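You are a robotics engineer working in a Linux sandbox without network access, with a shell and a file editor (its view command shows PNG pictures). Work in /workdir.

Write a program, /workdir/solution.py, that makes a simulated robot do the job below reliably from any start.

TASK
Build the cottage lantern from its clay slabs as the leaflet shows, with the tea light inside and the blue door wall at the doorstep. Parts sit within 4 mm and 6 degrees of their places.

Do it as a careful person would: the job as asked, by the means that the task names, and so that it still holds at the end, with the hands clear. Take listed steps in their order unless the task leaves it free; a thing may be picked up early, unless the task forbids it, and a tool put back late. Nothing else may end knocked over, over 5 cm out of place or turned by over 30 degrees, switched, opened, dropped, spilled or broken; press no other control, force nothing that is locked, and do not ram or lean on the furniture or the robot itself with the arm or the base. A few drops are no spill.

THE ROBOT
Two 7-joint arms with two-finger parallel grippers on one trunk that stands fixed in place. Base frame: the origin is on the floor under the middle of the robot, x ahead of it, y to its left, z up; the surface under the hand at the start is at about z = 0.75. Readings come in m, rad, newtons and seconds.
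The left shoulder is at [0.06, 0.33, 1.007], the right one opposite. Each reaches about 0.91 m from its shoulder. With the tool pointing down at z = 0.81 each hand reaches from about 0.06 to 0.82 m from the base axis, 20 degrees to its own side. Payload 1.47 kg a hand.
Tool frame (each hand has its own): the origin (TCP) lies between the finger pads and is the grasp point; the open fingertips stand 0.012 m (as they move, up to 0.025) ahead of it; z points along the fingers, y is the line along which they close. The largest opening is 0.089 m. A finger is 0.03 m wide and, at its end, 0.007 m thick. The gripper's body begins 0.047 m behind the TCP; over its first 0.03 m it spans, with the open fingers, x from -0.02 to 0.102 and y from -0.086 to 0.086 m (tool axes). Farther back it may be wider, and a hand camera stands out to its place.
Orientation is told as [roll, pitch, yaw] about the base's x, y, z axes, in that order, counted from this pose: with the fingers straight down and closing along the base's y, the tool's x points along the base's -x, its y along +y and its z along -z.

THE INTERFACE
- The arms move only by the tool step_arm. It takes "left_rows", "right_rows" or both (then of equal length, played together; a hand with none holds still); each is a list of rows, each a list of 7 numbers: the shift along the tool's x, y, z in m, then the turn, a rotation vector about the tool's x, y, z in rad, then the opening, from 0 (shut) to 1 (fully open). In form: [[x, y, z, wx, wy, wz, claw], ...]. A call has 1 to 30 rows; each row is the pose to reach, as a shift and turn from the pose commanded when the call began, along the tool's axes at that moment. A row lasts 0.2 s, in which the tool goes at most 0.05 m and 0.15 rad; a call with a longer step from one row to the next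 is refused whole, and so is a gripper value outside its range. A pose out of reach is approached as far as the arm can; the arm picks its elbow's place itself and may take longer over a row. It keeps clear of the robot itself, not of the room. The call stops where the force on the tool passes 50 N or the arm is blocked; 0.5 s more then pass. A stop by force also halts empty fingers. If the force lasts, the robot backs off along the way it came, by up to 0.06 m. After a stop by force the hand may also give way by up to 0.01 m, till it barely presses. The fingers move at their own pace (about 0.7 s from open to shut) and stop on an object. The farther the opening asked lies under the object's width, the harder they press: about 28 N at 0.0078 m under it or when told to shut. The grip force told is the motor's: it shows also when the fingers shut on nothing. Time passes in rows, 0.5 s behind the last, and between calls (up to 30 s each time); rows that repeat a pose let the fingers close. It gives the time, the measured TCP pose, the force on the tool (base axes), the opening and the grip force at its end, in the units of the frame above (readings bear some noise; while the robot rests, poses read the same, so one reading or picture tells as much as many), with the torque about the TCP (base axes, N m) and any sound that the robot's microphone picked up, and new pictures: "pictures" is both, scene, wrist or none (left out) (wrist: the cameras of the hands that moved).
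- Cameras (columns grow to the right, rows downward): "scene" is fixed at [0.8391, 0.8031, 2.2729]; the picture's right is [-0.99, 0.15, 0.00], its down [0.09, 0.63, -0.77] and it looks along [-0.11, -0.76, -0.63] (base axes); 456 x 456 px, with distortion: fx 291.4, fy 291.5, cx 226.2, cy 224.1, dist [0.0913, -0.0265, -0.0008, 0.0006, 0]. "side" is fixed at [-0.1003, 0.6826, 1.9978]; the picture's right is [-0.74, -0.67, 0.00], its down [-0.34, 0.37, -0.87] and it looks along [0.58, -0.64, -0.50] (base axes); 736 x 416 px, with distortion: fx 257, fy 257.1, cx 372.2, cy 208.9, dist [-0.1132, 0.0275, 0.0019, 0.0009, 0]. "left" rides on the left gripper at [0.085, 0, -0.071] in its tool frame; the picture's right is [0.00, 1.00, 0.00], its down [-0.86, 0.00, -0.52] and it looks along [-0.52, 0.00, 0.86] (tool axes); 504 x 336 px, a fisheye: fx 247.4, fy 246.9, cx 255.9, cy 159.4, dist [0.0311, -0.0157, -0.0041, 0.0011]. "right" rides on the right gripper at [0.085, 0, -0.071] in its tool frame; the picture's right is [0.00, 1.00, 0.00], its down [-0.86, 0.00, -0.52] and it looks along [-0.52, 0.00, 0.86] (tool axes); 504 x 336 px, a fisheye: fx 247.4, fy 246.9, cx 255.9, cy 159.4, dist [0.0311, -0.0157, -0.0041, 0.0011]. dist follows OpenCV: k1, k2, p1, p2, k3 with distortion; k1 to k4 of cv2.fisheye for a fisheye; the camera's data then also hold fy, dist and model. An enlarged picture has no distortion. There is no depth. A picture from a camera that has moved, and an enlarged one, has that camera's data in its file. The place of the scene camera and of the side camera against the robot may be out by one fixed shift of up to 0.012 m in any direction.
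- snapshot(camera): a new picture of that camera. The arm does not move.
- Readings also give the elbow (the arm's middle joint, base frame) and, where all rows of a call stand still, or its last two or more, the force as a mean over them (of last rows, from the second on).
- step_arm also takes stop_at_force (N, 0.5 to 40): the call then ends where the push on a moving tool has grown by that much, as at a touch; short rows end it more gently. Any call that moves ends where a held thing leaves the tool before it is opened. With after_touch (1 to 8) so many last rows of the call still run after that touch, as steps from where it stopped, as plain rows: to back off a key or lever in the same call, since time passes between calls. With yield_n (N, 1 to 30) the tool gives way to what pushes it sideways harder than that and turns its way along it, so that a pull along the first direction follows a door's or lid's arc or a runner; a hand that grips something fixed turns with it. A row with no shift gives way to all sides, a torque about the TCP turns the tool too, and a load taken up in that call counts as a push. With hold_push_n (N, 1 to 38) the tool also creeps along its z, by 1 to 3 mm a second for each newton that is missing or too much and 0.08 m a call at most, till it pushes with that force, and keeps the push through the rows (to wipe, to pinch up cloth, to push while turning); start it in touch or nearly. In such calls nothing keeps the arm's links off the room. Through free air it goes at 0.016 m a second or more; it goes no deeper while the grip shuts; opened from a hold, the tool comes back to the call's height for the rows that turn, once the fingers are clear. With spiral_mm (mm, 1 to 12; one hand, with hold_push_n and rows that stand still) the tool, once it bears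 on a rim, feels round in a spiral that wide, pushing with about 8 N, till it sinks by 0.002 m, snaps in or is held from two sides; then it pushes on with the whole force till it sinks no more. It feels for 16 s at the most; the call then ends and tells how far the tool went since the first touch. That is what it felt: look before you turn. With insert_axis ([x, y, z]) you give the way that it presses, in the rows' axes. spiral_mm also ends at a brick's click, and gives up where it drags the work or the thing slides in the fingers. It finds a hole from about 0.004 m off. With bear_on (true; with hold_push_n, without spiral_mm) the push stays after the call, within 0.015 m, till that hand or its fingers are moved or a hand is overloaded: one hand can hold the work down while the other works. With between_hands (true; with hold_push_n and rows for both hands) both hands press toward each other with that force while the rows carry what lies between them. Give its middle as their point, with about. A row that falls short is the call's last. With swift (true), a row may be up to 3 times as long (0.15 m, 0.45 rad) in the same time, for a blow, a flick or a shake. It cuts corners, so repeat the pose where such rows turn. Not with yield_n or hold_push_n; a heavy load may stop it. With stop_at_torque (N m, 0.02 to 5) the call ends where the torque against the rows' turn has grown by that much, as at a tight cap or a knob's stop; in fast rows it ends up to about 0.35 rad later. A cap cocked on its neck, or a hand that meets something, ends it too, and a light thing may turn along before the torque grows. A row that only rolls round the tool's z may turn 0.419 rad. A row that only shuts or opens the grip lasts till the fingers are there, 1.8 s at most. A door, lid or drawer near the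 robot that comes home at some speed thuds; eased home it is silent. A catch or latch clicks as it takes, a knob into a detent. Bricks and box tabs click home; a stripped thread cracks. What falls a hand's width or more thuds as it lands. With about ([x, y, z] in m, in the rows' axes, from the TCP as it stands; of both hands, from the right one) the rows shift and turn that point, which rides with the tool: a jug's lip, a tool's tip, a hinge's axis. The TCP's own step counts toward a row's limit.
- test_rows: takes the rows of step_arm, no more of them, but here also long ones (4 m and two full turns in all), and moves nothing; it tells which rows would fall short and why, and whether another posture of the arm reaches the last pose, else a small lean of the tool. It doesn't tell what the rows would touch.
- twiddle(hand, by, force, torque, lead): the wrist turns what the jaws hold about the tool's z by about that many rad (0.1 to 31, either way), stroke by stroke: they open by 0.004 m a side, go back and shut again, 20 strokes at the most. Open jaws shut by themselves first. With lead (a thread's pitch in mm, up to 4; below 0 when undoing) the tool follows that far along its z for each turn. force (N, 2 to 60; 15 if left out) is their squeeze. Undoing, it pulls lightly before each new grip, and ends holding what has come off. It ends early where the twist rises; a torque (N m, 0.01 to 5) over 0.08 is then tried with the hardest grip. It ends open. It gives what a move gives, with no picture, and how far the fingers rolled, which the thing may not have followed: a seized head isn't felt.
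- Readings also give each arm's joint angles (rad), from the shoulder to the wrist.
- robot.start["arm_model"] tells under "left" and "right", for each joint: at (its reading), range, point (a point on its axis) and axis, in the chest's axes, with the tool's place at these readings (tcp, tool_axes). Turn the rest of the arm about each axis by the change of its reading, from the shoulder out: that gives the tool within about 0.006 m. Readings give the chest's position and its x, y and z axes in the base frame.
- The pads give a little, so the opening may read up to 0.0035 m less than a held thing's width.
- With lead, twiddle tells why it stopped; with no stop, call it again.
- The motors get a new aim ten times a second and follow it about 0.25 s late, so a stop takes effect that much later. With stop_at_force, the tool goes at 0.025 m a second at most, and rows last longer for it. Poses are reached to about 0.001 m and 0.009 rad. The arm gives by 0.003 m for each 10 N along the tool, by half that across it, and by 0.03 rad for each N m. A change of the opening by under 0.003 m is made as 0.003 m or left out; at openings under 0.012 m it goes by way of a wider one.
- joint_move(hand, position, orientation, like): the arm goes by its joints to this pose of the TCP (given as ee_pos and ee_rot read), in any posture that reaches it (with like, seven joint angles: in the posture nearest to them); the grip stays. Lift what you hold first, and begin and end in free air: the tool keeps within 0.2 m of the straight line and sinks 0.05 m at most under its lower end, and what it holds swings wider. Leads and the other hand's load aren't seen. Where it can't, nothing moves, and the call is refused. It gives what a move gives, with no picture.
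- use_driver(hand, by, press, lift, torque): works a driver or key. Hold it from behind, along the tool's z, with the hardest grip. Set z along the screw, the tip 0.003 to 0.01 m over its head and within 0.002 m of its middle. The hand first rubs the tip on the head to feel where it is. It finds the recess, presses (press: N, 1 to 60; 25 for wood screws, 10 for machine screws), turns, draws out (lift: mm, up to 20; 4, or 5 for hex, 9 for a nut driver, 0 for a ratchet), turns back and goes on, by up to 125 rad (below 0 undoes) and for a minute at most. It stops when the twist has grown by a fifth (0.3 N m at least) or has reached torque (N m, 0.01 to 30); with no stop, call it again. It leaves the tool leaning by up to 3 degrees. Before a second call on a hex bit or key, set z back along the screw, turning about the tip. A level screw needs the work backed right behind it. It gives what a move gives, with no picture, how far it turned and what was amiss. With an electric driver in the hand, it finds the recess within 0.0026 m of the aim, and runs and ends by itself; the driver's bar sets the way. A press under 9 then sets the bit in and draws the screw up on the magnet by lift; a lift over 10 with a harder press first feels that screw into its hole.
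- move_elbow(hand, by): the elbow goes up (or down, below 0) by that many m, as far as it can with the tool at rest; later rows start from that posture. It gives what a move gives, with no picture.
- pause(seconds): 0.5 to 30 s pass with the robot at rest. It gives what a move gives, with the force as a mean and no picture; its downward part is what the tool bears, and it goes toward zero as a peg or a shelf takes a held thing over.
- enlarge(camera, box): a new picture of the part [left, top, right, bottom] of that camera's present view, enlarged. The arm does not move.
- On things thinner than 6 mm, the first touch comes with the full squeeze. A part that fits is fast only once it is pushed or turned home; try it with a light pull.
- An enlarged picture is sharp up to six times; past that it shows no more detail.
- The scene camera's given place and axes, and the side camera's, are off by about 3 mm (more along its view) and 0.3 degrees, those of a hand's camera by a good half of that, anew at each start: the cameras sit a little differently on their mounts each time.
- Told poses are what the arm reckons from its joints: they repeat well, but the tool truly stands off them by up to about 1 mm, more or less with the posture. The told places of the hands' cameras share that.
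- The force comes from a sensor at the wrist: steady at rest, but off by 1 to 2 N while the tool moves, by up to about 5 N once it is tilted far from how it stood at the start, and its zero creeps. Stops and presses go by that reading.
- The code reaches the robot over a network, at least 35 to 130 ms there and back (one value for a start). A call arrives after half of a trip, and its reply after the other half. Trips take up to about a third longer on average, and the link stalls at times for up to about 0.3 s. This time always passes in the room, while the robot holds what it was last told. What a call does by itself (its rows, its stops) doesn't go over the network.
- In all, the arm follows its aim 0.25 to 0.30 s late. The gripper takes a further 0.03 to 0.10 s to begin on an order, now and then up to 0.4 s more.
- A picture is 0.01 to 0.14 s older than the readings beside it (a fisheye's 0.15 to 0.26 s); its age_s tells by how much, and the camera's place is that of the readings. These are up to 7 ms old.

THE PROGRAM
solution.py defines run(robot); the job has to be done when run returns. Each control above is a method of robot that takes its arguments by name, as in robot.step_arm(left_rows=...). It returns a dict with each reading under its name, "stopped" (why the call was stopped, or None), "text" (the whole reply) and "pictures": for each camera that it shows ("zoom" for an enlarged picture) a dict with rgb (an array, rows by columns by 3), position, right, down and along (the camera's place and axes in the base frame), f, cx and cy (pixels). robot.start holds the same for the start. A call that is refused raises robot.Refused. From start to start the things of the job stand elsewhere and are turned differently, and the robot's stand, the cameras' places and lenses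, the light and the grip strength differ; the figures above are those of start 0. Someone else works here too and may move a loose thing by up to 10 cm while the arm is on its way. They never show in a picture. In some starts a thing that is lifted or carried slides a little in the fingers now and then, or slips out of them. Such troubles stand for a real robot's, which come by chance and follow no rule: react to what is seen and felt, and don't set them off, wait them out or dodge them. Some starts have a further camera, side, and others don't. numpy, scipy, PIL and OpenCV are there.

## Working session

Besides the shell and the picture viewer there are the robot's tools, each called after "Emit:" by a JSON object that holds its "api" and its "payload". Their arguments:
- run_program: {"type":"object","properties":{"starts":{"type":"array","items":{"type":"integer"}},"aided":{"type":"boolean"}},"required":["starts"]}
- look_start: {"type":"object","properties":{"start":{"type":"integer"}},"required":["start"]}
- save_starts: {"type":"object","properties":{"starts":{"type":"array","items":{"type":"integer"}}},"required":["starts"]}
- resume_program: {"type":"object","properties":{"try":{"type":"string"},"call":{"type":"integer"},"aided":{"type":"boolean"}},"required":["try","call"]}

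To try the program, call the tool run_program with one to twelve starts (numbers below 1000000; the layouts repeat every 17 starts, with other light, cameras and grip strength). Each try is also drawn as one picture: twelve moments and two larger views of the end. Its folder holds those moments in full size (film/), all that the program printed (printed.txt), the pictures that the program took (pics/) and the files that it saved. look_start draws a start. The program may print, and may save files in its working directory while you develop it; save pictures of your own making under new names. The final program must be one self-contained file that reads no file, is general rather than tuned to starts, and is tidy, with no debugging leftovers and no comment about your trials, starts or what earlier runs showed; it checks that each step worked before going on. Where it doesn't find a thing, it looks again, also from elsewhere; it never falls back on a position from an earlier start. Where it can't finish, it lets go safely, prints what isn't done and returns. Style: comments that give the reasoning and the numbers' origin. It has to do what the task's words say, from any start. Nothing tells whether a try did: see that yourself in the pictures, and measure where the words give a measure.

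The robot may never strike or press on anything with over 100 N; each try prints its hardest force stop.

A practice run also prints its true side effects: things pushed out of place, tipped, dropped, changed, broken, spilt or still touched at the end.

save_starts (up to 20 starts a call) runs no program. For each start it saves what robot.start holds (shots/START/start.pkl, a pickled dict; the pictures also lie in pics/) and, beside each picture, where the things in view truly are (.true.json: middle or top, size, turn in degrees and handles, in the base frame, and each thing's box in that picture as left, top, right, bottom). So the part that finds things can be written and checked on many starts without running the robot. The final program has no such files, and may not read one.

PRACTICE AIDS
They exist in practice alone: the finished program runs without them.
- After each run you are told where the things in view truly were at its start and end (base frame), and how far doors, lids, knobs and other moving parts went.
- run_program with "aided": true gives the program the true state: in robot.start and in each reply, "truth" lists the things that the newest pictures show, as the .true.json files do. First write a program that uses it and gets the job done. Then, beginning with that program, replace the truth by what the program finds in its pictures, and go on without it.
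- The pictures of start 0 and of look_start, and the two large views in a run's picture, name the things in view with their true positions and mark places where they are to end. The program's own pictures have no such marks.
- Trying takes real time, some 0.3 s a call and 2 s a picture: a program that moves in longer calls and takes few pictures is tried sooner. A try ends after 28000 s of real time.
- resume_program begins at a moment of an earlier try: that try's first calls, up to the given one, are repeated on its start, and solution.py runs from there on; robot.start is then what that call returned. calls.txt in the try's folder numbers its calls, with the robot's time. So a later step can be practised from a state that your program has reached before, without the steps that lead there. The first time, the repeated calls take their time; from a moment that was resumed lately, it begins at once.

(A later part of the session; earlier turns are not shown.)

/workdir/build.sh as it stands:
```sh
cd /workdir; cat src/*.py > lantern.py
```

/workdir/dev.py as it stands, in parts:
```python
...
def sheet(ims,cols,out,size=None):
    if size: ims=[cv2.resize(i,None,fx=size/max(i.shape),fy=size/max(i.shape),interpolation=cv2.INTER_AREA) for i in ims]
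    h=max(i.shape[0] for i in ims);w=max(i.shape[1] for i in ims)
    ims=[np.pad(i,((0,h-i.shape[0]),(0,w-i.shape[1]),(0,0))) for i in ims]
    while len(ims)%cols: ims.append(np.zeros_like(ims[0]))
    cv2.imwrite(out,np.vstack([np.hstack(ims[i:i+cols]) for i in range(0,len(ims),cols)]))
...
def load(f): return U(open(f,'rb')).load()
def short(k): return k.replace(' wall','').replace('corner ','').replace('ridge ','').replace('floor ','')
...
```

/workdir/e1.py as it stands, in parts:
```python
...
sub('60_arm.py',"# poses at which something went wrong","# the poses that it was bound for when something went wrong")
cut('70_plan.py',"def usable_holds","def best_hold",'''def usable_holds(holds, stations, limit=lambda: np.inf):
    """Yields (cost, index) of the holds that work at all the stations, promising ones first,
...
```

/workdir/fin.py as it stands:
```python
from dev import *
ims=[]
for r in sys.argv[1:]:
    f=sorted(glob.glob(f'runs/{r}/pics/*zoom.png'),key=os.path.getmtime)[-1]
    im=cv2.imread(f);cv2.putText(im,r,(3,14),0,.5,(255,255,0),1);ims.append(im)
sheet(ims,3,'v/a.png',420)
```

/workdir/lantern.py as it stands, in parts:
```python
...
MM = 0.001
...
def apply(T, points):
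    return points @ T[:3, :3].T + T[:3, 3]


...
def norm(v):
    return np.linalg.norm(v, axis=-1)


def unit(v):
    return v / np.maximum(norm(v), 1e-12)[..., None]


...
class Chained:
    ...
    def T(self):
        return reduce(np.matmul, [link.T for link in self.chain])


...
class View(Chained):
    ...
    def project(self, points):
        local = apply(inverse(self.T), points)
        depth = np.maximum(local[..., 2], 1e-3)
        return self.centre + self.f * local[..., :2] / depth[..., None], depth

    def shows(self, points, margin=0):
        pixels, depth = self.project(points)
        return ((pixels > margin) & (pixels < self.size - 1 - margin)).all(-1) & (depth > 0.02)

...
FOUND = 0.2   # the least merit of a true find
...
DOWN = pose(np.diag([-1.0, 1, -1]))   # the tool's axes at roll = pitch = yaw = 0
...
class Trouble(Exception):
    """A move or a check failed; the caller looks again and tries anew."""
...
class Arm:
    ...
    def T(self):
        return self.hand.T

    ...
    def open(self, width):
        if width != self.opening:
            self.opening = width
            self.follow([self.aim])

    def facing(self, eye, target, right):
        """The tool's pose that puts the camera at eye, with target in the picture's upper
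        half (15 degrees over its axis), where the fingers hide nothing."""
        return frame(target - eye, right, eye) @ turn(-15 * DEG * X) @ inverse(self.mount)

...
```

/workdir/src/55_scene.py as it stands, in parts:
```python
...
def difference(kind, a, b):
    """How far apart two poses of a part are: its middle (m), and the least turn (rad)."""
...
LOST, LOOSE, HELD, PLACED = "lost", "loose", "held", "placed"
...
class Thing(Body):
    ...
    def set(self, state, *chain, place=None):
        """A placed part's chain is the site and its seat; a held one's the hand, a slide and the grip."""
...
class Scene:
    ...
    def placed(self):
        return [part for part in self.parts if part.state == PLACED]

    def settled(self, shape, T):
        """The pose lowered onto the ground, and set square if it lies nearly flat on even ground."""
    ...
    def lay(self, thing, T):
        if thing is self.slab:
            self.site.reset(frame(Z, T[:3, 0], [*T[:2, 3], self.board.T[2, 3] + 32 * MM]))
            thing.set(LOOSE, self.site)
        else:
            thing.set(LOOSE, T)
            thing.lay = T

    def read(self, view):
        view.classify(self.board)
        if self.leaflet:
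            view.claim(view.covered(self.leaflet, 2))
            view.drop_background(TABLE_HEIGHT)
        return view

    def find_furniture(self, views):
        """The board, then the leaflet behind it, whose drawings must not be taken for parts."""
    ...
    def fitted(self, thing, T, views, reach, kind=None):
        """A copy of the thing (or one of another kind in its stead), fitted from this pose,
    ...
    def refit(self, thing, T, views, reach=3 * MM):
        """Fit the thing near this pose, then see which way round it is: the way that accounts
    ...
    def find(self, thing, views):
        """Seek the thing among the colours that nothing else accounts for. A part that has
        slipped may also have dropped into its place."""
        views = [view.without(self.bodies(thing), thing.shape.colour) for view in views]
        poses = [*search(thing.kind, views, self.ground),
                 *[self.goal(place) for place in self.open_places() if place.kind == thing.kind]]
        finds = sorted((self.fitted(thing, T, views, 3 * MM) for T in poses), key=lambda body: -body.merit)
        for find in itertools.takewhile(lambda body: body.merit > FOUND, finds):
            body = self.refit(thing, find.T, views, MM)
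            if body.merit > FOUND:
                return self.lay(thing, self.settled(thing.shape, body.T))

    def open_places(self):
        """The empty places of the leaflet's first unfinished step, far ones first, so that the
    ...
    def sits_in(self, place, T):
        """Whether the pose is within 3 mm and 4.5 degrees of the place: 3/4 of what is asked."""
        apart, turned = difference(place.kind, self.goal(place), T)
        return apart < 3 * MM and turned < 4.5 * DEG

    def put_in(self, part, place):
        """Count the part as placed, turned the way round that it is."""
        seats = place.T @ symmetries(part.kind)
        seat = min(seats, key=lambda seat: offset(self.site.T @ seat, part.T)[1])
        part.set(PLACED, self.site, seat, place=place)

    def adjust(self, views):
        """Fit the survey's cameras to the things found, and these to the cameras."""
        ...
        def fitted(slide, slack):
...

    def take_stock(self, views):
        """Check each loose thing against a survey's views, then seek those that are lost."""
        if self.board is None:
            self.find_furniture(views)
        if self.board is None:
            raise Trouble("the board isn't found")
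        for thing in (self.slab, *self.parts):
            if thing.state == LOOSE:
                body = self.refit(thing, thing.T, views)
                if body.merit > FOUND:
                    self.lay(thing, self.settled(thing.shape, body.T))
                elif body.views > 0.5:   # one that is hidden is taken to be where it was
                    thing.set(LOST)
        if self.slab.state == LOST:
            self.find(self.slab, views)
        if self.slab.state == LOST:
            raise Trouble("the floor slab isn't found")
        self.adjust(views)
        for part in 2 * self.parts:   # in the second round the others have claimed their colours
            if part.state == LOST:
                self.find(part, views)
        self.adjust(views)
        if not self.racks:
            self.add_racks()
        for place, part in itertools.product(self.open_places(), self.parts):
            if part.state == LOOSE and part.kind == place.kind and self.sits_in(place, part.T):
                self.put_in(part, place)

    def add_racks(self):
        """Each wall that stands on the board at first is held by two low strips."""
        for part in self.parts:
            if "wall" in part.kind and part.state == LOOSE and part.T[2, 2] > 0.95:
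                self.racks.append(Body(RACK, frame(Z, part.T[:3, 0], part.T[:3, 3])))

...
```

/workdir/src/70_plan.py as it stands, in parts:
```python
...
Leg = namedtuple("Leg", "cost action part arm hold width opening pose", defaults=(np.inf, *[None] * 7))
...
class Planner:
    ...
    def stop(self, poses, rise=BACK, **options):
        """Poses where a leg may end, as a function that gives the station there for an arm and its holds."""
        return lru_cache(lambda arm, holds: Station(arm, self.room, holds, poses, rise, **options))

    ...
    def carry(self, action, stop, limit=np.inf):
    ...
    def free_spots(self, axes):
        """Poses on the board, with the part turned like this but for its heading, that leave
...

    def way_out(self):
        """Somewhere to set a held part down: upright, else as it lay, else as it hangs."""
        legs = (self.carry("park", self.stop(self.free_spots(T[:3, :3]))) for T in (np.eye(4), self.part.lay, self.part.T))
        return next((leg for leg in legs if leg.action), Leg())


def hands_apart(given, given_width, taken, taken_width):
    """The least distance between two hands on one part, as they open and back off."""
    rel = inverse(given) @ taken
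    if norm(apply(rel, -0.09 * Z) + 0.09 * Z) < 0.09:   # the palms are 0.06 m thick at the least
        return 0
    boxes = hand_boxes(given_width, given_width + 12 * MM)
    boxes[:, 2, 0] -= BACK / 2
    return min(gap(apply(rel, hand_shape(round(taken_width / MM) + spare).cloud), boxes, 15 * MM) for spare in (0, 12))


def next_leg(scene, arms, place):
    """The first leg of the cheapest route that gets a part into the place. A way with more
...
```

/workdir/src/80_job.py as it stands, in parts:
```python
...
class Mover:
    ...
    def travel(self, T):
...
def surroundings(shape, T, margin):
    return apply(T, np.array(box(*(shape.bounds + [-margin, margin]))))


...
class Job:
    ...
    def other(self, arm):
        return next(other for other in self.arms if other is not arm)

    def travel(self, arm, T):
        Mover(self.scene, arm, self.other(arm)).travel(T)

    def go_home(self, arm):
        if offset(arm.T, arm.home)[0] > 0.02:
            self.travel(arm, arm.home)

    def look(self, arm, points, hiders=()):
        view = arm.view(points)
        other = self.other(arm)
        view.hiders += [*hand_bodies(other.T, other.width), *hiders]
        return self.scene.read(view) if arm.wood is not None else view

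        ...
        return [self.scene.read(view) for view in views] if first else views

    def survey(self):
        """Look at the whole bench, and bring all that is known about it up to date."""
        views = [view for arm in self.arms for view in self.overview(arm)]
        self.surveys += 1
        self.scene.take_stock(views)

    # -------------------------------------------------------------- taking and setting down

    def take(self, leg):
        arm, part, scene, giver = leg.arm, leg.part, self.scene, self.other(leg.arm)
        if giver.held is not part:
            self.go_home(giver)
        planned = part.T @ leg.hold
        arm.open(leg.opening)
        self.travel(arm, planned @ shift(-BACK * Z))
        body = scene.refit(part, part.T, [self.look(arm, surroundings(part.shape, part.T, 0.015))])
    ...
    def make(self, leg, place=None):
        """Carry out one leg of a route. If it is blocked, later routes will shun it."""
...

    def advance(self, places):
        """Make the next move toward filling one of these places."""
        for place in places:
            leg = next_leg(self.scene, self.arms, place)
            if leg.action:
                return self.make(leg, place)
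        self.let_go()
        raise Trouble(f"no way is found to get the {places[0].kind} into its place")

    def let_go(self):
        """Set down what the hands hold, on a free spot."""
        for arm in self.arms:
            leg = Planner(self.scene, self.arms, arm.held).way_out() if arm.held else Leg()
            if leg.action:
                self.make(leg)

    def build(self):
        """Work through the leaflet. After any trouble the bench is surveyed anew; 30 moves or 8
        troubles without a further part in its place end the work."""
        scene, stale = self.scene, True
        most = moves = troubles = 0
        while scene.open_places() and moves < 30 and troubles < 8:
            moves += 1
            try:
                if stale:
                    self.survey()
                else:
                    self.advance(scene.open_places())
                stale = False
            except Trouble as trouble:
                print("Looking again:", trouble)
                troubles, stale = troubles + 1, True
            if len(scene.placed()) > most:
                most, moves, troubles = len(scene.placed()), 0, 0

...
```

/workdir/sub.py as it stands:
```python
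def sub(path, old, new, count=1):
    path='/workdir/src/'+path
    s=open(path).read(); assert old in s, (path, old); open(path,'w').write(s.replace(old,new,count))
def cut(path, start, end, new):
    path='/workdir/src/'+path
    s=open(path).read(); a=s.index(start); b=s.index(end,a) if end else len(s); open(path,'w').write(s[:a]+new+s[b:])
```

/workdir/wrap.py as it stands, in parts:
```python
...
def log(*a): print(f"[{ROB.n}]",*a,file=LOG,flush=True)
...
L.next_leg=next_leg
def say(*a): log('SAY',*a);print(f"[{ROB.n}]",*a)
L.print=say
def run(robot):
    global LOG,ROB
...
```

View /workdir/v/a.png

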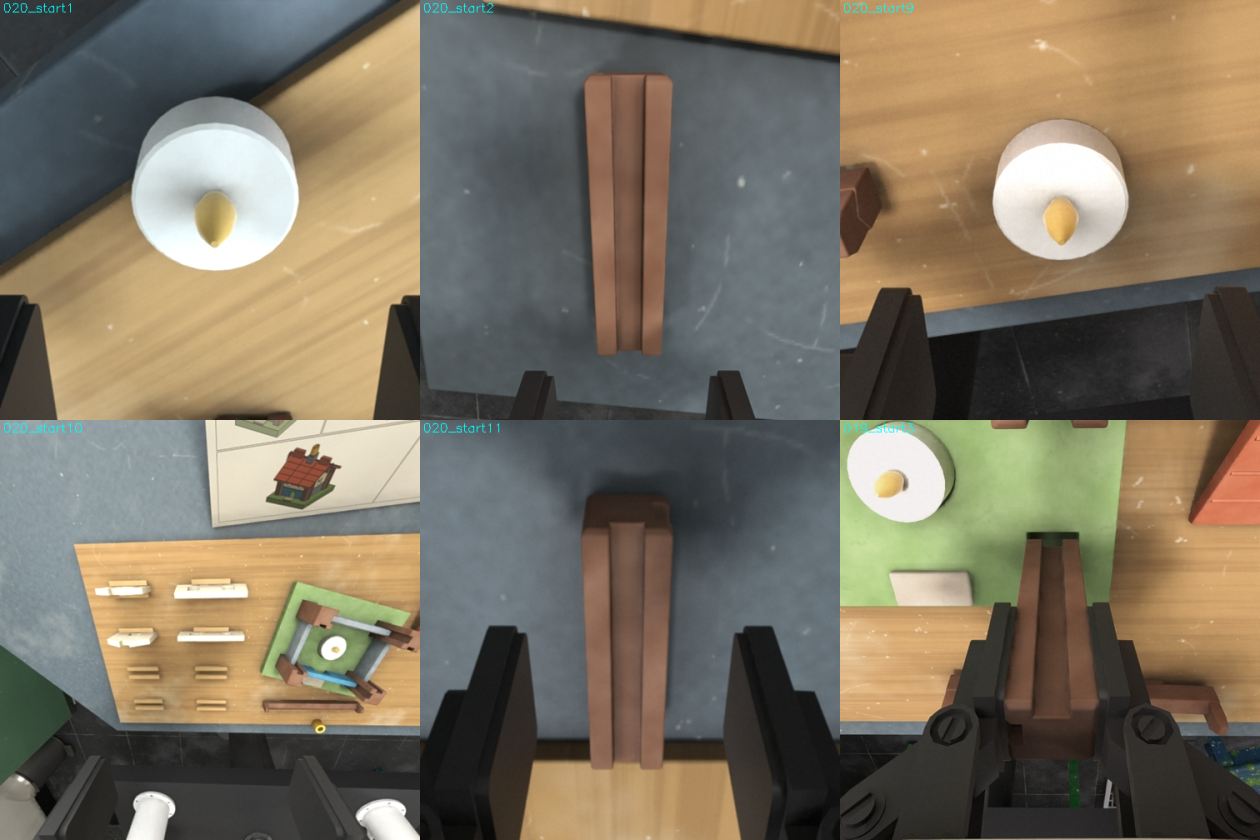

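```bash
cd /workdir; sed -i 's/,key=os.path.getmtime//' fin.py; python3 fin.py 020_start1 020_start2 020_start9 020_start10 020_start11 019_start3
```

```text
(no output)
```

View /workdir/v/a.png

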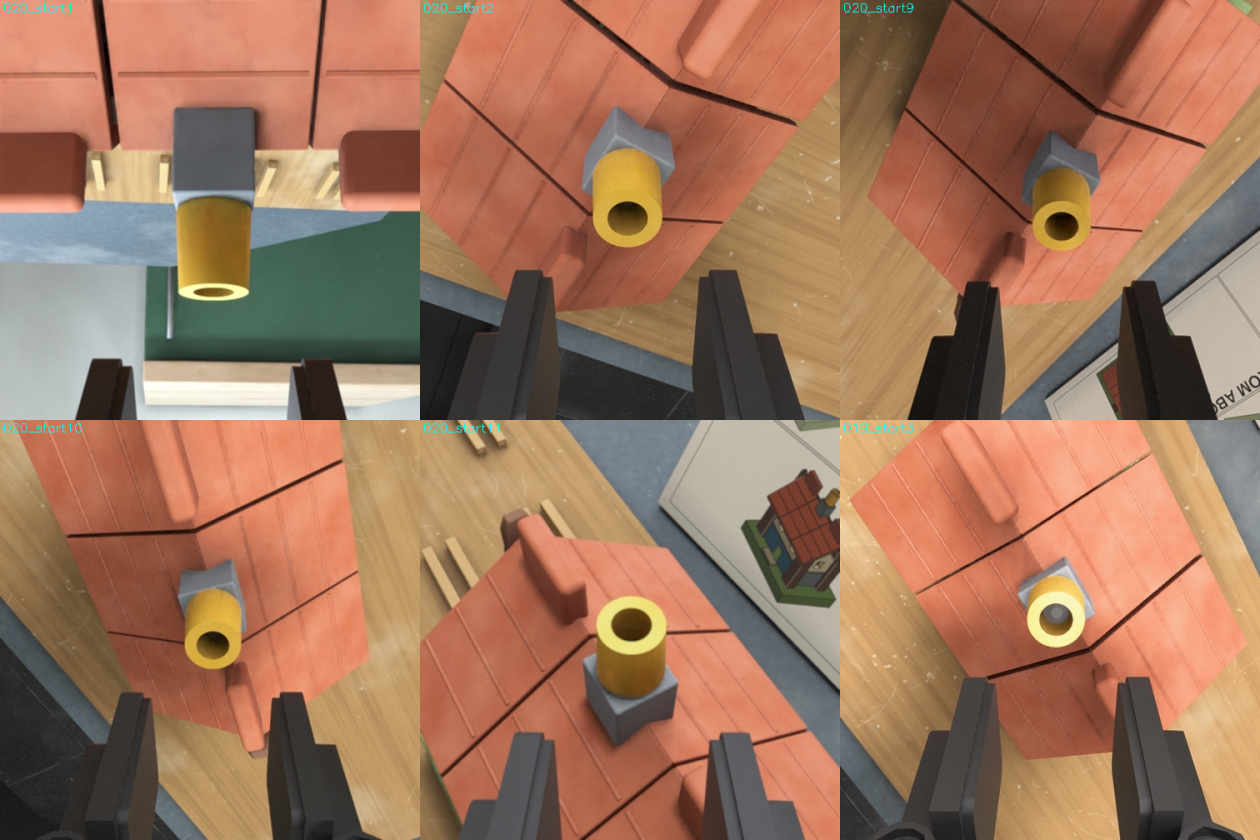

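View /workdir/runs/020_start11/film.png

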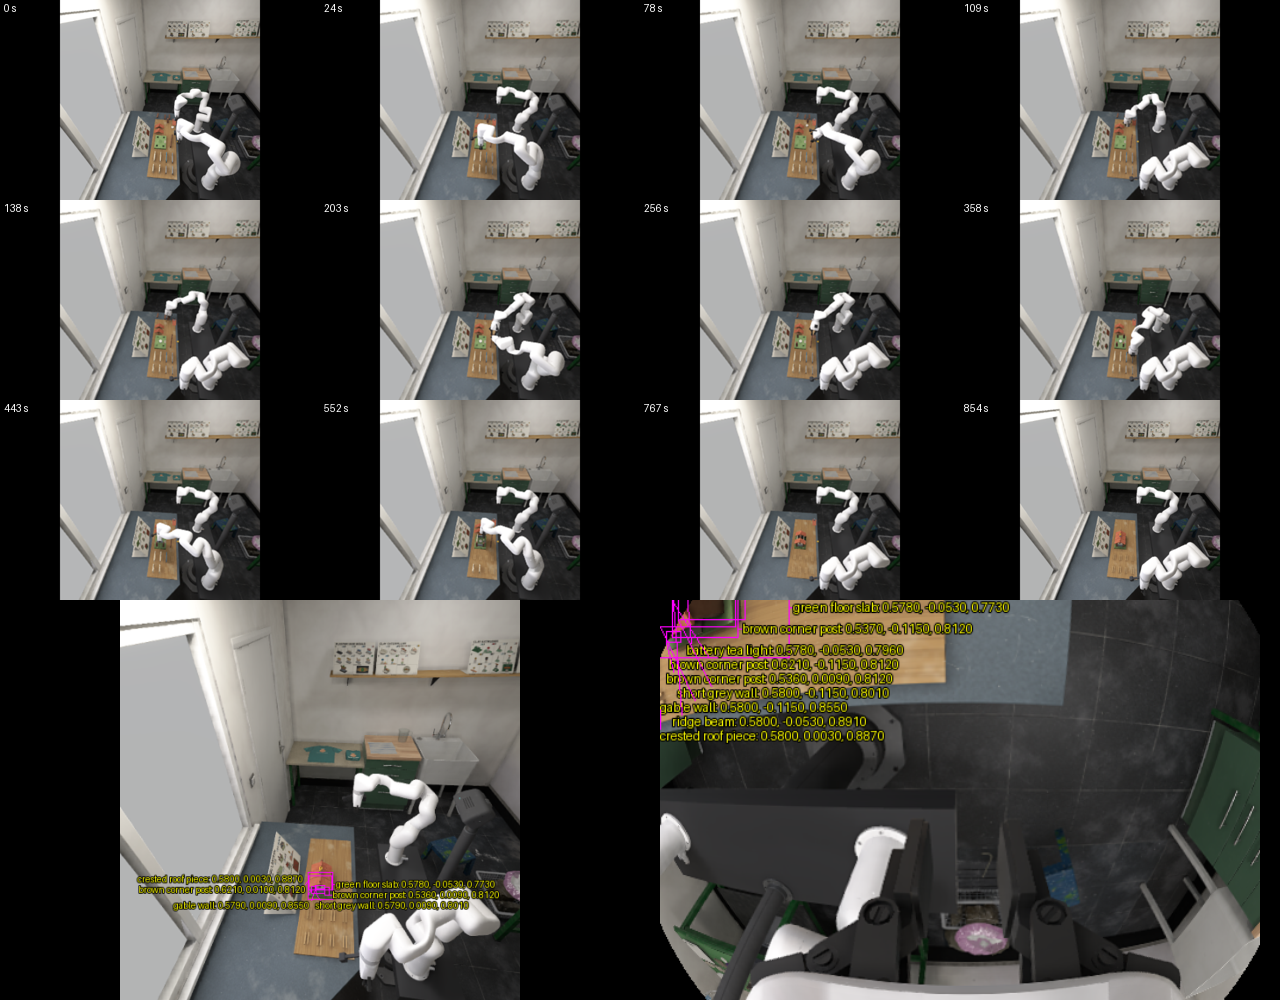

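```bash
cd /workdir; cat > t26.py <<'E'
from dev import *
ims=[]
for f in ('runs/020_start8/020','runs/020_start8/242','runs/020_start10/020','runs/020_start2/020'):
    sc,vs=load(f+'stock.pkl');sc=load(f+'scene.pkl')
    p=[p for p in sc.parts if p.kind=='chimney pot'][0];print(p.T[2,2],apply(p.T,p.shape.middle))
    n=0
    for v in vs:
        if v.shows(p.T[:3,3],22) and n<3:
            u=v.project(apply(p.T,p.shape.middle))[0].astype(int);n+=1
            ims.append(cv2.resize(v.smooth[u[1]-20:u[1]+20,u[0]-20:u[0]+20,::-1].astype('u1'),None,fx=5,fy=5,interpolation=cv2.INTER_CUBIC))
sheet(ims,6,'v/a.png')
E
python3 t26.py; grep -h "stock" runs/020_start{10,2,9}/log.txt runs/019*/log.txt| grep "^.20" | cut -c1-150
```

```text
-1.0 [ 0.46 -0.18  0.76]
-0.9999999999999999 [ 0.46 -0.18  0.76]
0.9997534370720097 [ 0.38 -0.06  0.77]
0.9999999999999996 [ 0.47 -0.3   0.77]
[20] stock med 1.4 chimney roof@[ 678 -418  795]t4 crested roof@[ 619 -285  794]t0 chimney pot@[383 -65 771]t1
[20] stock med 0.8 chimney roof@[ 757 -457  796]t4 crested roof@[ 610 -333  794]t0 chimney pot@[ 466 -300  771]t0
[20] stock med 0.6 beam:err6/7d chimney roof@[ 554 -437  801]t0 crested roof@[ 555 -347  795]t0 chimney pot@[ 428 -331  772]t0
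[20] stock med 1.4 chimney roof@[ 662 -289  796]t5 crested roof@[ 620 -170  794]t0 chimney pot@[ 347 -275  759]t94
[20] stock med 0.7 chimney roof@[ 757 -457  796]t4 crested roof@[ 610 -333  795]t0 chimney pot@[ 466 -300  772]t0
[20] stock med 0.9 beam:err1/6d chimney roof@[ 673 -514  796]t5 crested roof@[ 803 -396  790]t4 chimney pot@[ 558 -391  771]t0
[20] stock med 1.6 beam:err2/5d chimney roof@[ 746 -332  797]t4 crested roof@[ 720 -219  796]t0 short grey:LOST chimney pot@[ 574 -303  773]t0
[20] stock med 1.6 chimney roof@[ 569 -441  795]t4 crested roof@[ 665 -261  794]t0 chimney pot@[ 468 -142  771]t0
[20] stock med 0.7 beam:err1/7d chimney roof@[ 695 -475  796]t4 crested roof@[ 414 -532  790]t4 chimney pot@[ 355 -169  761]t0
```

View /workdir/v/a.png

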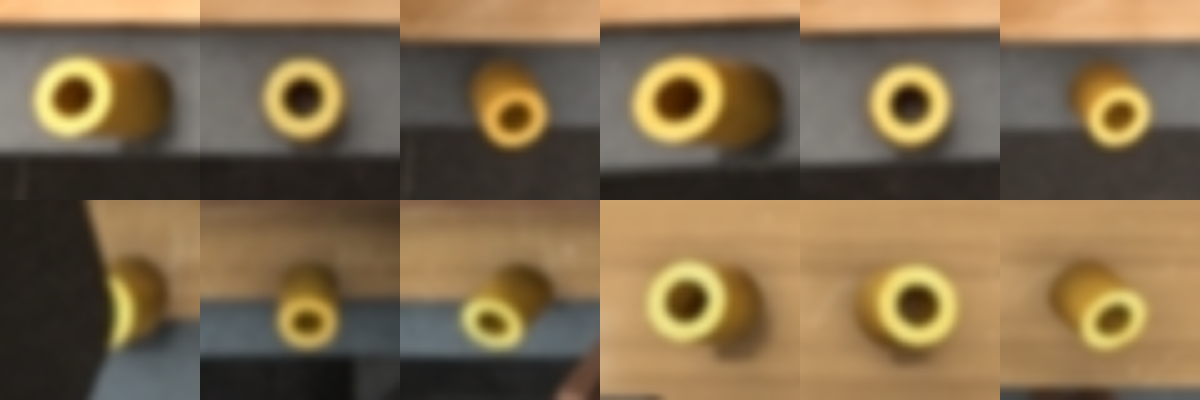

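```bash
cd /workdir; python3 - <<'E'
from sub import *
cut('70_plan.py','    def way_out(self):','\n\ndef hands_apart','''    def way_out(self):
        """Somewhere to set a held part down: upright, else as it lay, else as it hangs under a
        hand that points down."""
        turns_to_try = (np.eye(4), self.part.lay, DOWN @ self.sources[0][0].grip)
        legs = (self.carry("park", self.stop(self.free_spots(T[:3, :3]))) for T in turns_to_try)
        return next((leg for leg in legs if leg.action), Leg())
''')
cut('80_job.py','    def advance(self, places):','    def let_go','''    def advance(self, places):
        """Make the next move toward filling one of these places. If none is found, the survey
        may have misjudged how the parts lie, so they are looked at from close by."""
        kinds = list(dict.fromkeys(place.kind for place in places))
        for looked_closely in (False, True):
            for place in places:
                leg = next_leg(self.scene, self.arms, place)
                if leg.action:
                    return self.make(leg, place)
            self.let_go()
            for part in self.scene.parts:
                if part.kind in kinds and part.state == LOOSE and not looked_closely:
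                    self.inspect(part)
        raise Trouble(f"no way is found to get the {' or the '.join(kinds)} into place")

''')
sub('80_job.py','''    # -------------------------------------------------------------- taking and setting down
''','''    def inspect(self, part):
        """Fit a loose part to two pictures that the nearer hand takes from 0.24 m over it."""
        middle = apply(part.T, part.shape.middle)
        arm = min(self.arms, key=lambda arm: norm(middle - arm.joints.shoulder))
        self.go_home(self.other(arm))
        ahead, views = unit((middle - arm.joints.shoulder) * [1, 1, 0]), []
        for aside in (-0.06, 0.06):
            eye = middle + 0.24 * Z - 0.05 * ahead + aside * np.cross(ahead, Z)
            self.travel(arm, arm.facing(eye, middle, np.cross(ahead, Z)))
            views.append(self.look(arm, surroundings(part.shape, part.T, 0.015)))
        self.scene.check(part, views)

    # -------------------------------------------------------------- taking and setting down
''')
cut('55_scene.py','    def take_stock(self, views):','    def add_racks','''    def check(self, thing, views):
        """Fit a loose thing anew. One that the views would show and don't is lost; one that is
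        hidden is taken to be where it was."""
        body = self.refit(thing, thing.T, views)
        if body.merit > FOUND:
            self.lay(thing, self.settled(thing.shape, body.T))
        elif body.views > 0.5:
            thing.set(LOST)

    def take_stock(self, views):
        """Check each thing against a survey's views, and seek those that are lost."""
        if self.board is None:
            self.find_furniture(views)
        if self.board is None:
            raise Trouble("the board isn't found")
        for thing in (self.slab, *self.parts):
            if thing.state == LOOSE:
                self.check(thing, views)
        if self.slab.state == LOST:
            self.find(self.slab, views)
        if self.slab.state == LOST:
            raise Trouble("the floor slab isn't found")
        self.adjust(views)
        for part in 2 * self.parts:   # in the second round the others have claimed their colours
            if part.state == LOST:
                self.find(part, views)
        # The house's shade may spoil the look of a placed part, so that it counts as knocked
        # out only if it is found elsewhere.
        for part in self.placed():
            body = self.fitted(part, part.T, views, 2 * MM)
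            if body.views > 1 and body.merit < FOUND / 2:
                self.find(part, views)
        self.adjust(views)
        if not self.racks:
            self.add_racks()
        for place, part in itertools.product([place for step in self.steps for place in step], self.parts):
            if not place.part and part.state == LOOSE and part.kind == place.kind and self.sits_in(place, part.T):
                self.put_in(part, place)

''')
sub('80_job.py','''            except Trouble as trouble:
                print("Looking again:", trouble)''','''            except Exception as trouble:   # a refused call or a fit that breaks down is a trouble too
                print("Looking again:", trouble)''')
sub('80_job.py','''            except Trouble as trouble:
                print("While leaving''','''            except Exception as trouble:
                print("While leaving''')
s=open('wrap.py').read()
s=s.replace("def say(*a): log('SAY',*a);","def say(*a):\n    if isinstance(a[-1],Exception) and not isinstance(a[-1],Trouble): log('CRASH',''.join(traceback.format_exception(a[-1])))\n    log('SAY',*a);")
open('wrap.py','w').write(s)
E
sh build.sh; cat > t27.py <<'E'
from dev import *
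for f in sys.argv[1:]:
    sc,vs=load(f)
    for v in vs: sc.read(v)
    o=[]
    for p in sc.placed():
        b=sc.fitted(p,p.T,vs,2*MM);o.append(f"{short(p.kind)[:6]}:{b.merit:.2f}/{b.views:.1f}")
    print(f,' '.join(o))
E
ls runs/020_start{1,10,11}/*stock.pkl; python3 t27.py runs/020_start1/2*stock.pkl runs/020_start10/[12]*stock.pkl runs/020_start11/4*stock.pkl runs/019_start1/406stock.pkl
```

```text
runs/020_start1/020stock.pkl
runs/020_start1/243stock.pkl
runs/020_start10/020stock.pkl
runs/020_start10/170stock.pkl
runs/020_start10/255stock.pkl
runs/020_start10/283stock.pkl
runs/020_start11/020stock.pkl
runs/020_start11/049stock.pkl
runs/020_start11/417stock.pkl
runs/020_start1/243stock.pkl door:0.43/3.9 long g:0.22/2.4 window:0.41/3.4 post:0.23/2.0 post:0.24/1.9 post:0.29/2.4 post:0.26/1.9 short :0.25/2.3 short :0.38/2.2 tea li:0.43/4.5
runs/020_start10/170stock.pkl post:0.25/2.3 post:0.21/2.4 post:0.27/2.5 post:0.26/2.4 tea li:0.40/4.7
runs/020_start10/255stock.pkl door:0.40/2.8 long g:0.25/2.5 post:0.29/1.9 post:0.26/2.2 post:0.27/2.2 post:0.32/2.1 short :0.34/3.0 short :0.25/3.1 tea li:0.40/5.0
runs/020_start10/283stock.pkl door:0.43/2.9 long g:0.39/2.5 post:0.33/1.9 post:0.28/2.2 post:0.29/2.2 post:0.33/2.2 short :0.35/3.1 short :0.28/3.2 tea li:0.47/5.0
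runs/020_start11/417stock.pkl beam:0.28/1.4 creste:0.41/4.3 creste:0.34/4.5 door:0.13/0.8 long g:0.00/0.1 window:0.28/1.6 window:0.32/1.0 post:0.19/0.6 post:0.13/0.7 post:0.19/0.7 post:0.14/0.6 gable:0.22/0.7 gable:0.18/0.3 short :0.00/1.8 short :0.35/1.5 tea li:0.24/1.3
runs/019_start1/406stock.pkl beam:0.10/0.4 chimne:0.48/4.6 creste:0.41/4.5 creste:0.52/4.9 door:0.35/1.4 long g:0.00/0.5 window:0.00/0.0 window:0.00/0.2 post:0.19/0.6 post:0.17/0.5 post:0.09/0.2 post:0.20/0.8 gable:0.00/0.0 gable:0.00/0.0 short :0.00/0.0 short :0.00/0.3 tea li:0.00/0.0
```

```bash
cd /workdir; python3 - <<'E'
from sub import *
sub('55_scene.py','''        """Seek the thing among the colours that nothing else accounts for. A part that has
        slipped may also have dropped into its place."""''','''        """Seek the thing among the colours that nothing else accounts for. A part that has
        slipped may also have dropped into its place; a placed one is sought only away from it."""''')
sub('55_scene.py','''            if body.merit > FOUND:
                return self.lay(thing, self.settled(thing.shape, body.T))
''','''            if body.merit > FOUND and (thing.state != PLACED or difference(thing.kind, thing.T, body.T)[0] > 0.05):
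                return self.lay(thing, self.settled(thing.shape, body.T))
''')
sub('55_scene.py','''itertools.product([place for step in self.steps for place in step], self.parts):
            if not place.part and part.state''','''itertools.product(self.open_places(), self.parts):
            if part.state''')
E
sh build.sh; cat > t28.py <<'E'
from dev import *
for f in sys.argv[1:]:
    sc,vs=load(f);t=time.time()
    for v in vs: sc.read(v)
    n=len(sc.placed());sc.take_stock(vs);print(f,n,len(sc.placed()),[p.kind for p in sc.parts if p.state==LOST],round(time.time()-t))
E
python3 t28.py runs/020_start11/4*stock.pkl runs/019_start1/406stock.pkl
```

```text
runs/020_start11/417stock.pkl 16 16 [] 6
runs/019_start1/406stock.pkl 17 17 [] 5
```

Emit:
{"api": "run_program", "payload": {"starts": [8,12,13,14,15,16], "aided": true}}

```text
start 8: the program ran to its end; ended at 746 s after 398 calls; force stops 0; side effects: none; picture: runs/021_start8/film.png
truly, at the start (base frame, m): green floor slab middle [0.685, -0.02, 0.773], turned -90.0 degrees; battery tea light middle [0.484, -0.313, 0.778], turned 62.0 degrees; brown corner post middle [0.682, -0.416, 0.806], turned -166.0 degrees; brown corner post middle [0.533, -0.486, 0.762], turned -3.0 degrees; brown corner post middle [0.598, -0.178, 0.806], turned 97.0 degrees; brown corner post middle [0.576, -0.383, 0.806], turned -64.0 degrees; door wall middle [0.6, 0.175, 0.779], turned -90.0 degrees; long grey wall middle [0.53, 0.175, 0.779], turned -90.0 degrees; short grey wall middle [0.53, 0.305, 0.779], turned -90.0 degrees; short grey wall middle [0.6, 0.305, 0.779], turned -90.0 degrees; window wall middle [0.67, 0.175, 0.779], turned -90.0 degrees; window wall middle [0.74, 0.175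, 0.779], turned -90.0 degrees; gable wall middle [0.67, 0.305, 0.795], turned -90.0 degrees; gable wall middle [0.74, 0.305, 0.795], turned -90.0 degrees; ridge beam middle [0.499, 0.091, 0.778], turned 92.0 degrees; crested roof piece middle [0.72, -0.18, 0.795], turned -90.0 degrees
truly, at the end (base frame, m): green floor slab middle [0.685, -0.02, 0.773], turned -90.0 degrees; battery tea light middle [0.685, -0.02, 0.796], turned 90.0 degrees; brown corner post middle [0.643, -0.082, 0.812], turned 180.0 degrees; brown corner post middle [0.643, 0.042, 0.812], turned 90.0 degrees; brown corner post middle [0.727, -0.082, 0.812], turned -90.0 degrees; brown corner post middle [0.727, 0.042, 0.812], turned 0.0 degrees; door wall middle [0.643, -0.02, 0.801], turned -90.0 degrees; long grey wall middle [0.727, -0.019, 0.801], turned -90.0 degrees; short grey wall middle [0.685, 0.042, 0.801], turned -180.0 degrees; short grey wall middle [0.686, -0.082, 0.801], turned -180.0 degrees; window wall middle [0.728, -0.02, 0.839], turned -90.0 degrees; window wall middle [0.644, -0.02, 0.839], turned -90.0 degrees; gable wall middle [0.686, -0.082, 0.855], turned 0.0 degrees; gable wall middle [0.686, 0.042, 0.855], turned 0.0 degrees; ridge beam middle [0.686, -0.019, 0.891], turned 90.0 degrees; crested roof piece middle [0.686, 0.036, 0.887], turned -90.0 degrees
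[301] Looking again: the crested roof isn't where it was
[398] The lantern is built.
calls 398 sim 746 real 436

start 12: the program ran to its end; ended at 700 s after 409 calls; force stops 0; side effects: none; picture: runs/021_start12/film.png
truly, at the start (base frame, m): green floor slab middle [0.648, -0.029, 0.773], turned 101.0 degrees; battery tea light middle [0.466, -0.173, 0.774], turned -39.0 degrees; brown corner post middle [0.652, -0.481, 0.762], turned 165.0 degrees; brown corner post middle [0.487, -0.052, 0.806], turned -76.0 degrees; brown corner post middle [0.578, -0.4, 0.806], turned 142.0 degrees; brown corner post middle [0.522, -0.407, 0.806], turned -80.0 degrees; door wall middle [0.6, 0.175, 0.779], turned -90.0 degrees; long grey wall middle [0.53, 0.175, 0.779], turned -90.0 degrees; short grey wall middle [0.53, 0.305, 0.779], turned -90.0 degrees; short grey wall middle [0.6, 0.305, 0.779], turned -90.0 degrees; window wall middle [0.67, 0.175, 0.779], turned -90.0 degrees; window wall middle [0.74, 0.175, 0.779], turned -90.0 degrees; gable wall middle [0.67, 0.305, 0.795], turned -90.0 degrees; gable wall middle [0.74, 0.305, 0.795], turned -90.0 degrees; ridge beam middle [0.535, -0.02, 0.778], turned -90.0 degrees; crested roof piece middle [0.72, -0.18, 0.795], turned -90.0 degrees
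truly, at the end (base frame, m): green floor slab middle [0.648, -0.029, 0.773], turned 101.0 degrees; battery tea light middle [0.648, -0.029, 0.796], turned -16.0 degrees; brown corner post middle [0.595, 0.024, 0.812], turned 100.0 degrees; brown corner post middle [0.678, 0.04, 0.812], turned 11.0 degrees; brown corner post middle [0.619, -0.098, 0.812], turned -169.0 degrees; brown corner post middle [0.701, -0.082, 0.812], turned -79.0 degrees; door wall middle [0.69, -0.021, 0.801], turned 101.0 degrees; long grey wall middle [0.607, -0.037, 0.801], turned -79.0 degrees; short grey wall middle [0.661, -0.09, 0.801], turned 11.0 degrees; short grey wall middle [0.637, 0.032, 0.801], turned -169.0 degrees; window wall middle [0.69, -0.021, 0.839], turned -79.0 degrees; window wall middle [0.607, -0.037, 0.839], turned -79.0 degrees; gable wall middle [0.66, -0.09, 0.855], turned 11.0 degrees; gable wall middle [0.636, 0.032, 0.855], turned -169.0 degrees; ridge beam middle [0.648, -0.029, 0.891], turned -79.0 degrees; crested roof piece middle [0.637, 0.026, 0.887], turned -79.0 degrees
[409] The lantern is built.
calls 409 sim 700 real 397

start 13: the program ran to its end; ended at 632 s after 357 calls; force stops 0; side effects: none; picture: runs/021_start13/film.png
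truly, at the start (base frame, m): green floor slab middle [0.621, 0.007, 0.773], turned -91.0 degrees; battery tea light middle [0.44, -0.252, 0.778], turned -174.0 degrees; brown corner post middle [0.493, -0.273, 0.806], turned -166.0 degrees; brown corner post middle [0.514, 0.036, 0.806], turned -131.0 degrees; brown corner post middle [0.45, -0.333, 0.806], turned -115.0 degrees; brown corner post middle [0.69, -0.315, 0.806], turned -61.0 degrees; door wall middle [0.539, 0.203, 0.779], turned -91.0 degrees; long grey wall middle [0.469, 0.204, 0.779], turned -91.0 degrees; short grey wall middle [0.47, 0.334, 0.779], turned -91.0 degrees; short grey wall middle [0.54, 0.333, 0.779], turned -91.0 degrees; window wall middle [0.609, 0.202, 0.779], turned -91.0 degrees; window wall middle [0.679, 0.201, 0.779], turned -91.0 degrees; gable wall middle [0.61, 0.332, 0.795], turned -91.0 degrees; gable wall middle [0.68, 0.331, 0.795], turned -91.0 degrees; ridge beam middle [0.471, 0.009, 0.778], turned -91.0 degrees; crested roof piece middle [0.654, -0.154, 0.795], turned -91.0 degrees
truly, at the end (base frame, m): green floor slab middle [0.621, 0.007, 0.773], turned -91.0 degrees; battery tea light middle [0.622, 0.007, 0.796], turned 79.0 degrees; brown corner post middle [0.58, 0.069, 0.812], turned 89.0 degrees; brown corner post middle [0.664, 0.069, 0.812], turned -1.0 degrees; brown corner post middle [0.579, -0.055, 0.812], turned 179.0 degrees; brown corner post middle [0.663, -0.056, 0.812], turned -91.0 degrees; door wall middle [0.579, 0.007, 0.801], turned -91.0 degrees; long grey wall middle [0.663, 0.007, 0.801], turned -91.0 degrees; short grey wall middle [0.623, 0.069, 0.801], turned 0.0 degrees; short grey wall middle [0.621, -0.056, 0.801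], turned 179.0 degrees; window wall middle [0.579, 0.007, 0.839], turned 90.0 degrees; window wall middle [0.664, 0.006, 0.839], turned -91.0 degrees; gable wall middle [0.622, 0.069, 0.855], turned 0.0 degrees; gable wall middle [0.621, -0.056, 0.855], turned -1.0 degrees; ridge beam middle [0.622, 0.007, 0.891], turned 90.0 degrees; crested roof piece middle [0.621, -0.048, 0.887], turned 90.0 degrees
[357] The lantern is built.
calls 357 sim 632 real 350

start 14: the program ran to its end; ended at 706 s after 414 calls; force stops 0; side effects: none; picture: runs/021_start14/film.png
truly, at the start (base frame, m): green floor slab middle [0.622, -0.074, 0.773], turned -90.0 degrees; battery tea light middle [0.419, -0.249, 0.778], turned -105.0 degrees; brown corner post middle [0.423, 0.054, 0.806], turned -64.0 degrees; brown corner post middle [0.775, -0.359, 0.796], turned 108.0 degrees; brown corner post middle [0.524, -0.463, 0.806], turned -131.0 degrees; brown corner post middle [0.452, -0.438, 0.806], turned 156.0 degrees; door wall middle [0.538, 0.122, 0.779], turned -90.0 degrees; long grey wall middle [0.468, 0.122, 0.779], turned -90.0 degrees; short grey wall middle [0.469, 0.252, 0.779], turned -90.0 degrees; short grey wall middle [0.539, 0.252, 0.779], turned -90.0 degrees; window wall middle [0.608, 0.121, 0.779], turned -90.0 degrees; window wall middle [0.678, 0.121, 0.779], turned -90.0 degrees; gable wall middle [0.609, 0.251, 0.795], turned -90.0 degrees; gable wall middle [0.679, 0.251, 0.795], turned -90.0 degrees; ridge beam middle [0.472, -0.073, 0.778], turned -90.0 degrees; crested roof piece middle [0.656, -0.234, 0.795], turned -90.0 degrees
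truly, at the end (base frame, m): green floor slab middle [0.622, -0.074, 0.773], turned -90.0 degrees; battery tea light middle [0.622, -0.073, 0.796], turned 79.0 degrees; brown corner post middle [0.58, -0.012, 0.812], turned 90.0 degrees; brown corner post middle [0.58, -0.136, 0.812], turned 180.0 degrees; brown corner post middle [0.664, -0.136, 0.812], turned -90.0 degrees; brown corner post middle [0.664, -0.012, 0.812], turned -1.0 degrees; door wall middle [0.58, -0.073, 0.801], turned -90.0 degrees; long grey wall middle [0.664, -0.074, 0.801], turned 90.0 degrees; short grey wall middle [0.622, -0.012, 0.801], turned 180.0 degrees; short grey wall middle [0.622, -0.136, 0.801], turned 0.0 degrees; window wall middle [0.664, -0.074, 0.839], turned -90.0 degrees; window wall middle [0.581, -0.074, 0.839], turned 90.0 degrees; gable wall middle [0.622, -0.136, 0.855], turned 179.0 degrees; gable wall middle [0.623, -0.012, 0.855], turned 180.0 degrees; ridge beam middle [0.623, -0.073, 0.891], turned -90.0 degrees; crested roof piece middle [0.623, -0.129, 0.887], turned -90.0 degrees
[146] Looking again: the floor slab isn't where it was
[288] Looking again: the floor slab isn't where it was
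[414] The lantern is built.
calls 414 sim 706 real 411

start 15: the program ran to its end; ended at 691 s after 356 calls; force stops 0; side effects: none; picture: runs/021_start15/film.png
truly, at the start (base frame, m): green floor slab middle [0.622, 0.005, 0.773], turned -89.0 degrees; battery tea light middle [0.408, -0.215, 0.774], turned -178.0 degrees; brown corner post middle [0.52, -0.184, 0.806], turned -44.0 degrees; brown corner post middle [0.512, -0.01, 0.806], turned 45.0 degrees; brown corner post middle [0.546, -0.438, 0.796], turned 91.0 degrees; brown corner post middle [0.645, -0.31, 0.806], turned -95.0 degrees; door wall middle [0.535, 0.199, 0.779], turned -89.0 degrees; long grey wall middle [0.465, 0.199, 0.779], turned -89.0 degrees; short grey wall middle [0.464, 0.329, 0.779], turned -89.0 degrees; short grey wall middle [0.534, 0.329, 0.779], turned -89.0 degrees; window wall middle [0.605, 0.2, 0.779], turned -89.0 degrees; window wall middle [0.675, 0.201, 0.779], turned -89.0 degrees; gable wall middle [0.604, 0.33, 0.795], turned -89.0 degrees; gable wall middle [0.674, 0.331, 0.795], turned -89.0 degrees; ridge beam middle [0.472, 0.004, 0.778], turned -89.0 degrees; crested roof piece middle [0.659, -0.154, 0.795], turned -89.0 degrees
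truly, at the end (base frame, m): green floor slab middle [0.622, 0.005, 0.773], turned -89.0 degrees; battery tea light middle [0.622, 0.006, 0.796], turned 36.0 degrees; brown corner post middle [0.665, -0.057, 0.812], turned -89.0 degrees; brown corner post middle [0.664, 0.067, 0.812], turned 1.0 degrees; brown corner post middle [0.58, 0.067, 0.812], turned 91.0 degrees; brown corner post middle [0.581, -0.058, 0.812], turned -179.0 degrees; door wall middle [0.581, 0.004, 0.801], turned 91.0 degrees; long grey wall middle [0.665, 0.005, 0.801], turned 91.0 degrees; short grey wall middle [0.624, -0.057, 0.801], turned -179.0 degrees; short grey wall middle [0.622, 0.066, 0.801], turned 0.0 degrees; window wall middle [0.665, 0.005, 0.839], turned 91.0 degrees; window wall middle [0.581, 0.004, 0.839], turned 91.0 degrees; gable wall middle [0.622, 0.067, 0.855], turned 1.0 degrees; gable wall middle [0.623, -0.058, 0.855], turned 1.0 degrees; ridge beam middle [0.623, 0.005, 0.891], turned 91.0 degrees; crested roof piece middle [0.624, -0.051, 0.887], turned 91.0 degrees
[356] The lantern is built.
calls 356 sim 691 real 388

start 16: the program ran to its end; ended at 649 s after 357 calls; force stops 0; side effects: none; picture: runs/021_start16/film.png
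truly, at the start (base frame, m): green floor slab middle [0.505, 0.02, 0.773], turned 2.0 degrees; battery tea light middle [0.31, -0.083, 0.773], turned -161.0 degrees; brown corner post middle [0.338, 0.043, 0.806], turned 2.0 degrees; brown corner post middle [0.431, -0.253, 0.806], turned -83.0 degrees; brown corner post middle [0.581, -0.1, 0.806], turned -96.0 degrees; brown corner post middle [0.507, -0.455, 0.762], turned -178.0 degrees; door wall middle [0.441, 0.199, 0.779], turned -89.0 degrees; long grey wall middle [0.371, 0.198, 0.779], turned -89.0 degrees; short grey wall middle [0.369, 0.328, 0.779], turned -89.0 degrees; short grey wall middle [0.439, 0.329, 0.779], turned -89.0 degrees; window wall middle [0.51, 0.2, 0.779], turned -89.0 degrees; window wall middle [0.58, 0.201, 0.779], turned -89.0 degrees; gable wall middle [0.509, 0.33, 0.795], turned -89.0 degrees; gable wall middle [0.579, 0.331, 0.795], turned -89.0 degrees; ridge beam middle [0.378, 0.003, 0.778], turned -89.0 degrees; crested roof piece middle [0.364, -0.297, 0.795], turned 9.0 degrees
truly, at the end (base frame, m): green floor slab middle [0.505, 0.02, 0.773], turned 2.0 degrees; battery tea light middle [0.506, 0.02, 0.796], turned 47.0 degrees; brown corner post middle [0.569, -0.021, 0.812], turned -88.0 degrees; brown corner post middle [0.444, -0.024, 0.812], turned -179.0 degrees; brown corner post middle [0.567, 0.063, 0.812], turned 2.0 degrees; brown corner post middle [0.442, 0.06, 0.812], turned -178.0 degrees; door wall middle [0.507, -0.022, 0.801], turned 2.0 degrees; long grey wall middle [0.505, 0.062, 0.801], turned 1.0 degrees; short grey wall middle [0.568, 0.022, 0.801], turned 92.0 degrees; short grey wall middle [0.444, 0.019, 0.801], turned -89.0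 degrees; window wall middle [0.507, -0.023, 0.839], turned -179.0 degrees; window wall middle [0.505, 0.061, 0.839], turned 1.0 degrees; gable wall middle [0.568, 0.021, 0.855], turned -89.0 degrees; gable wall middle [0.444, 0.018, 0.855], turned 92.0 degrees; ridge beam middle [0.507, 0.02, 0.891], turned -179.0 degrees; crested roof piece middle [0.562, 0.021, 0.887], turned -179.0 degrees
[357] The lantern is built.
calls 357 sim 649 real 359
```

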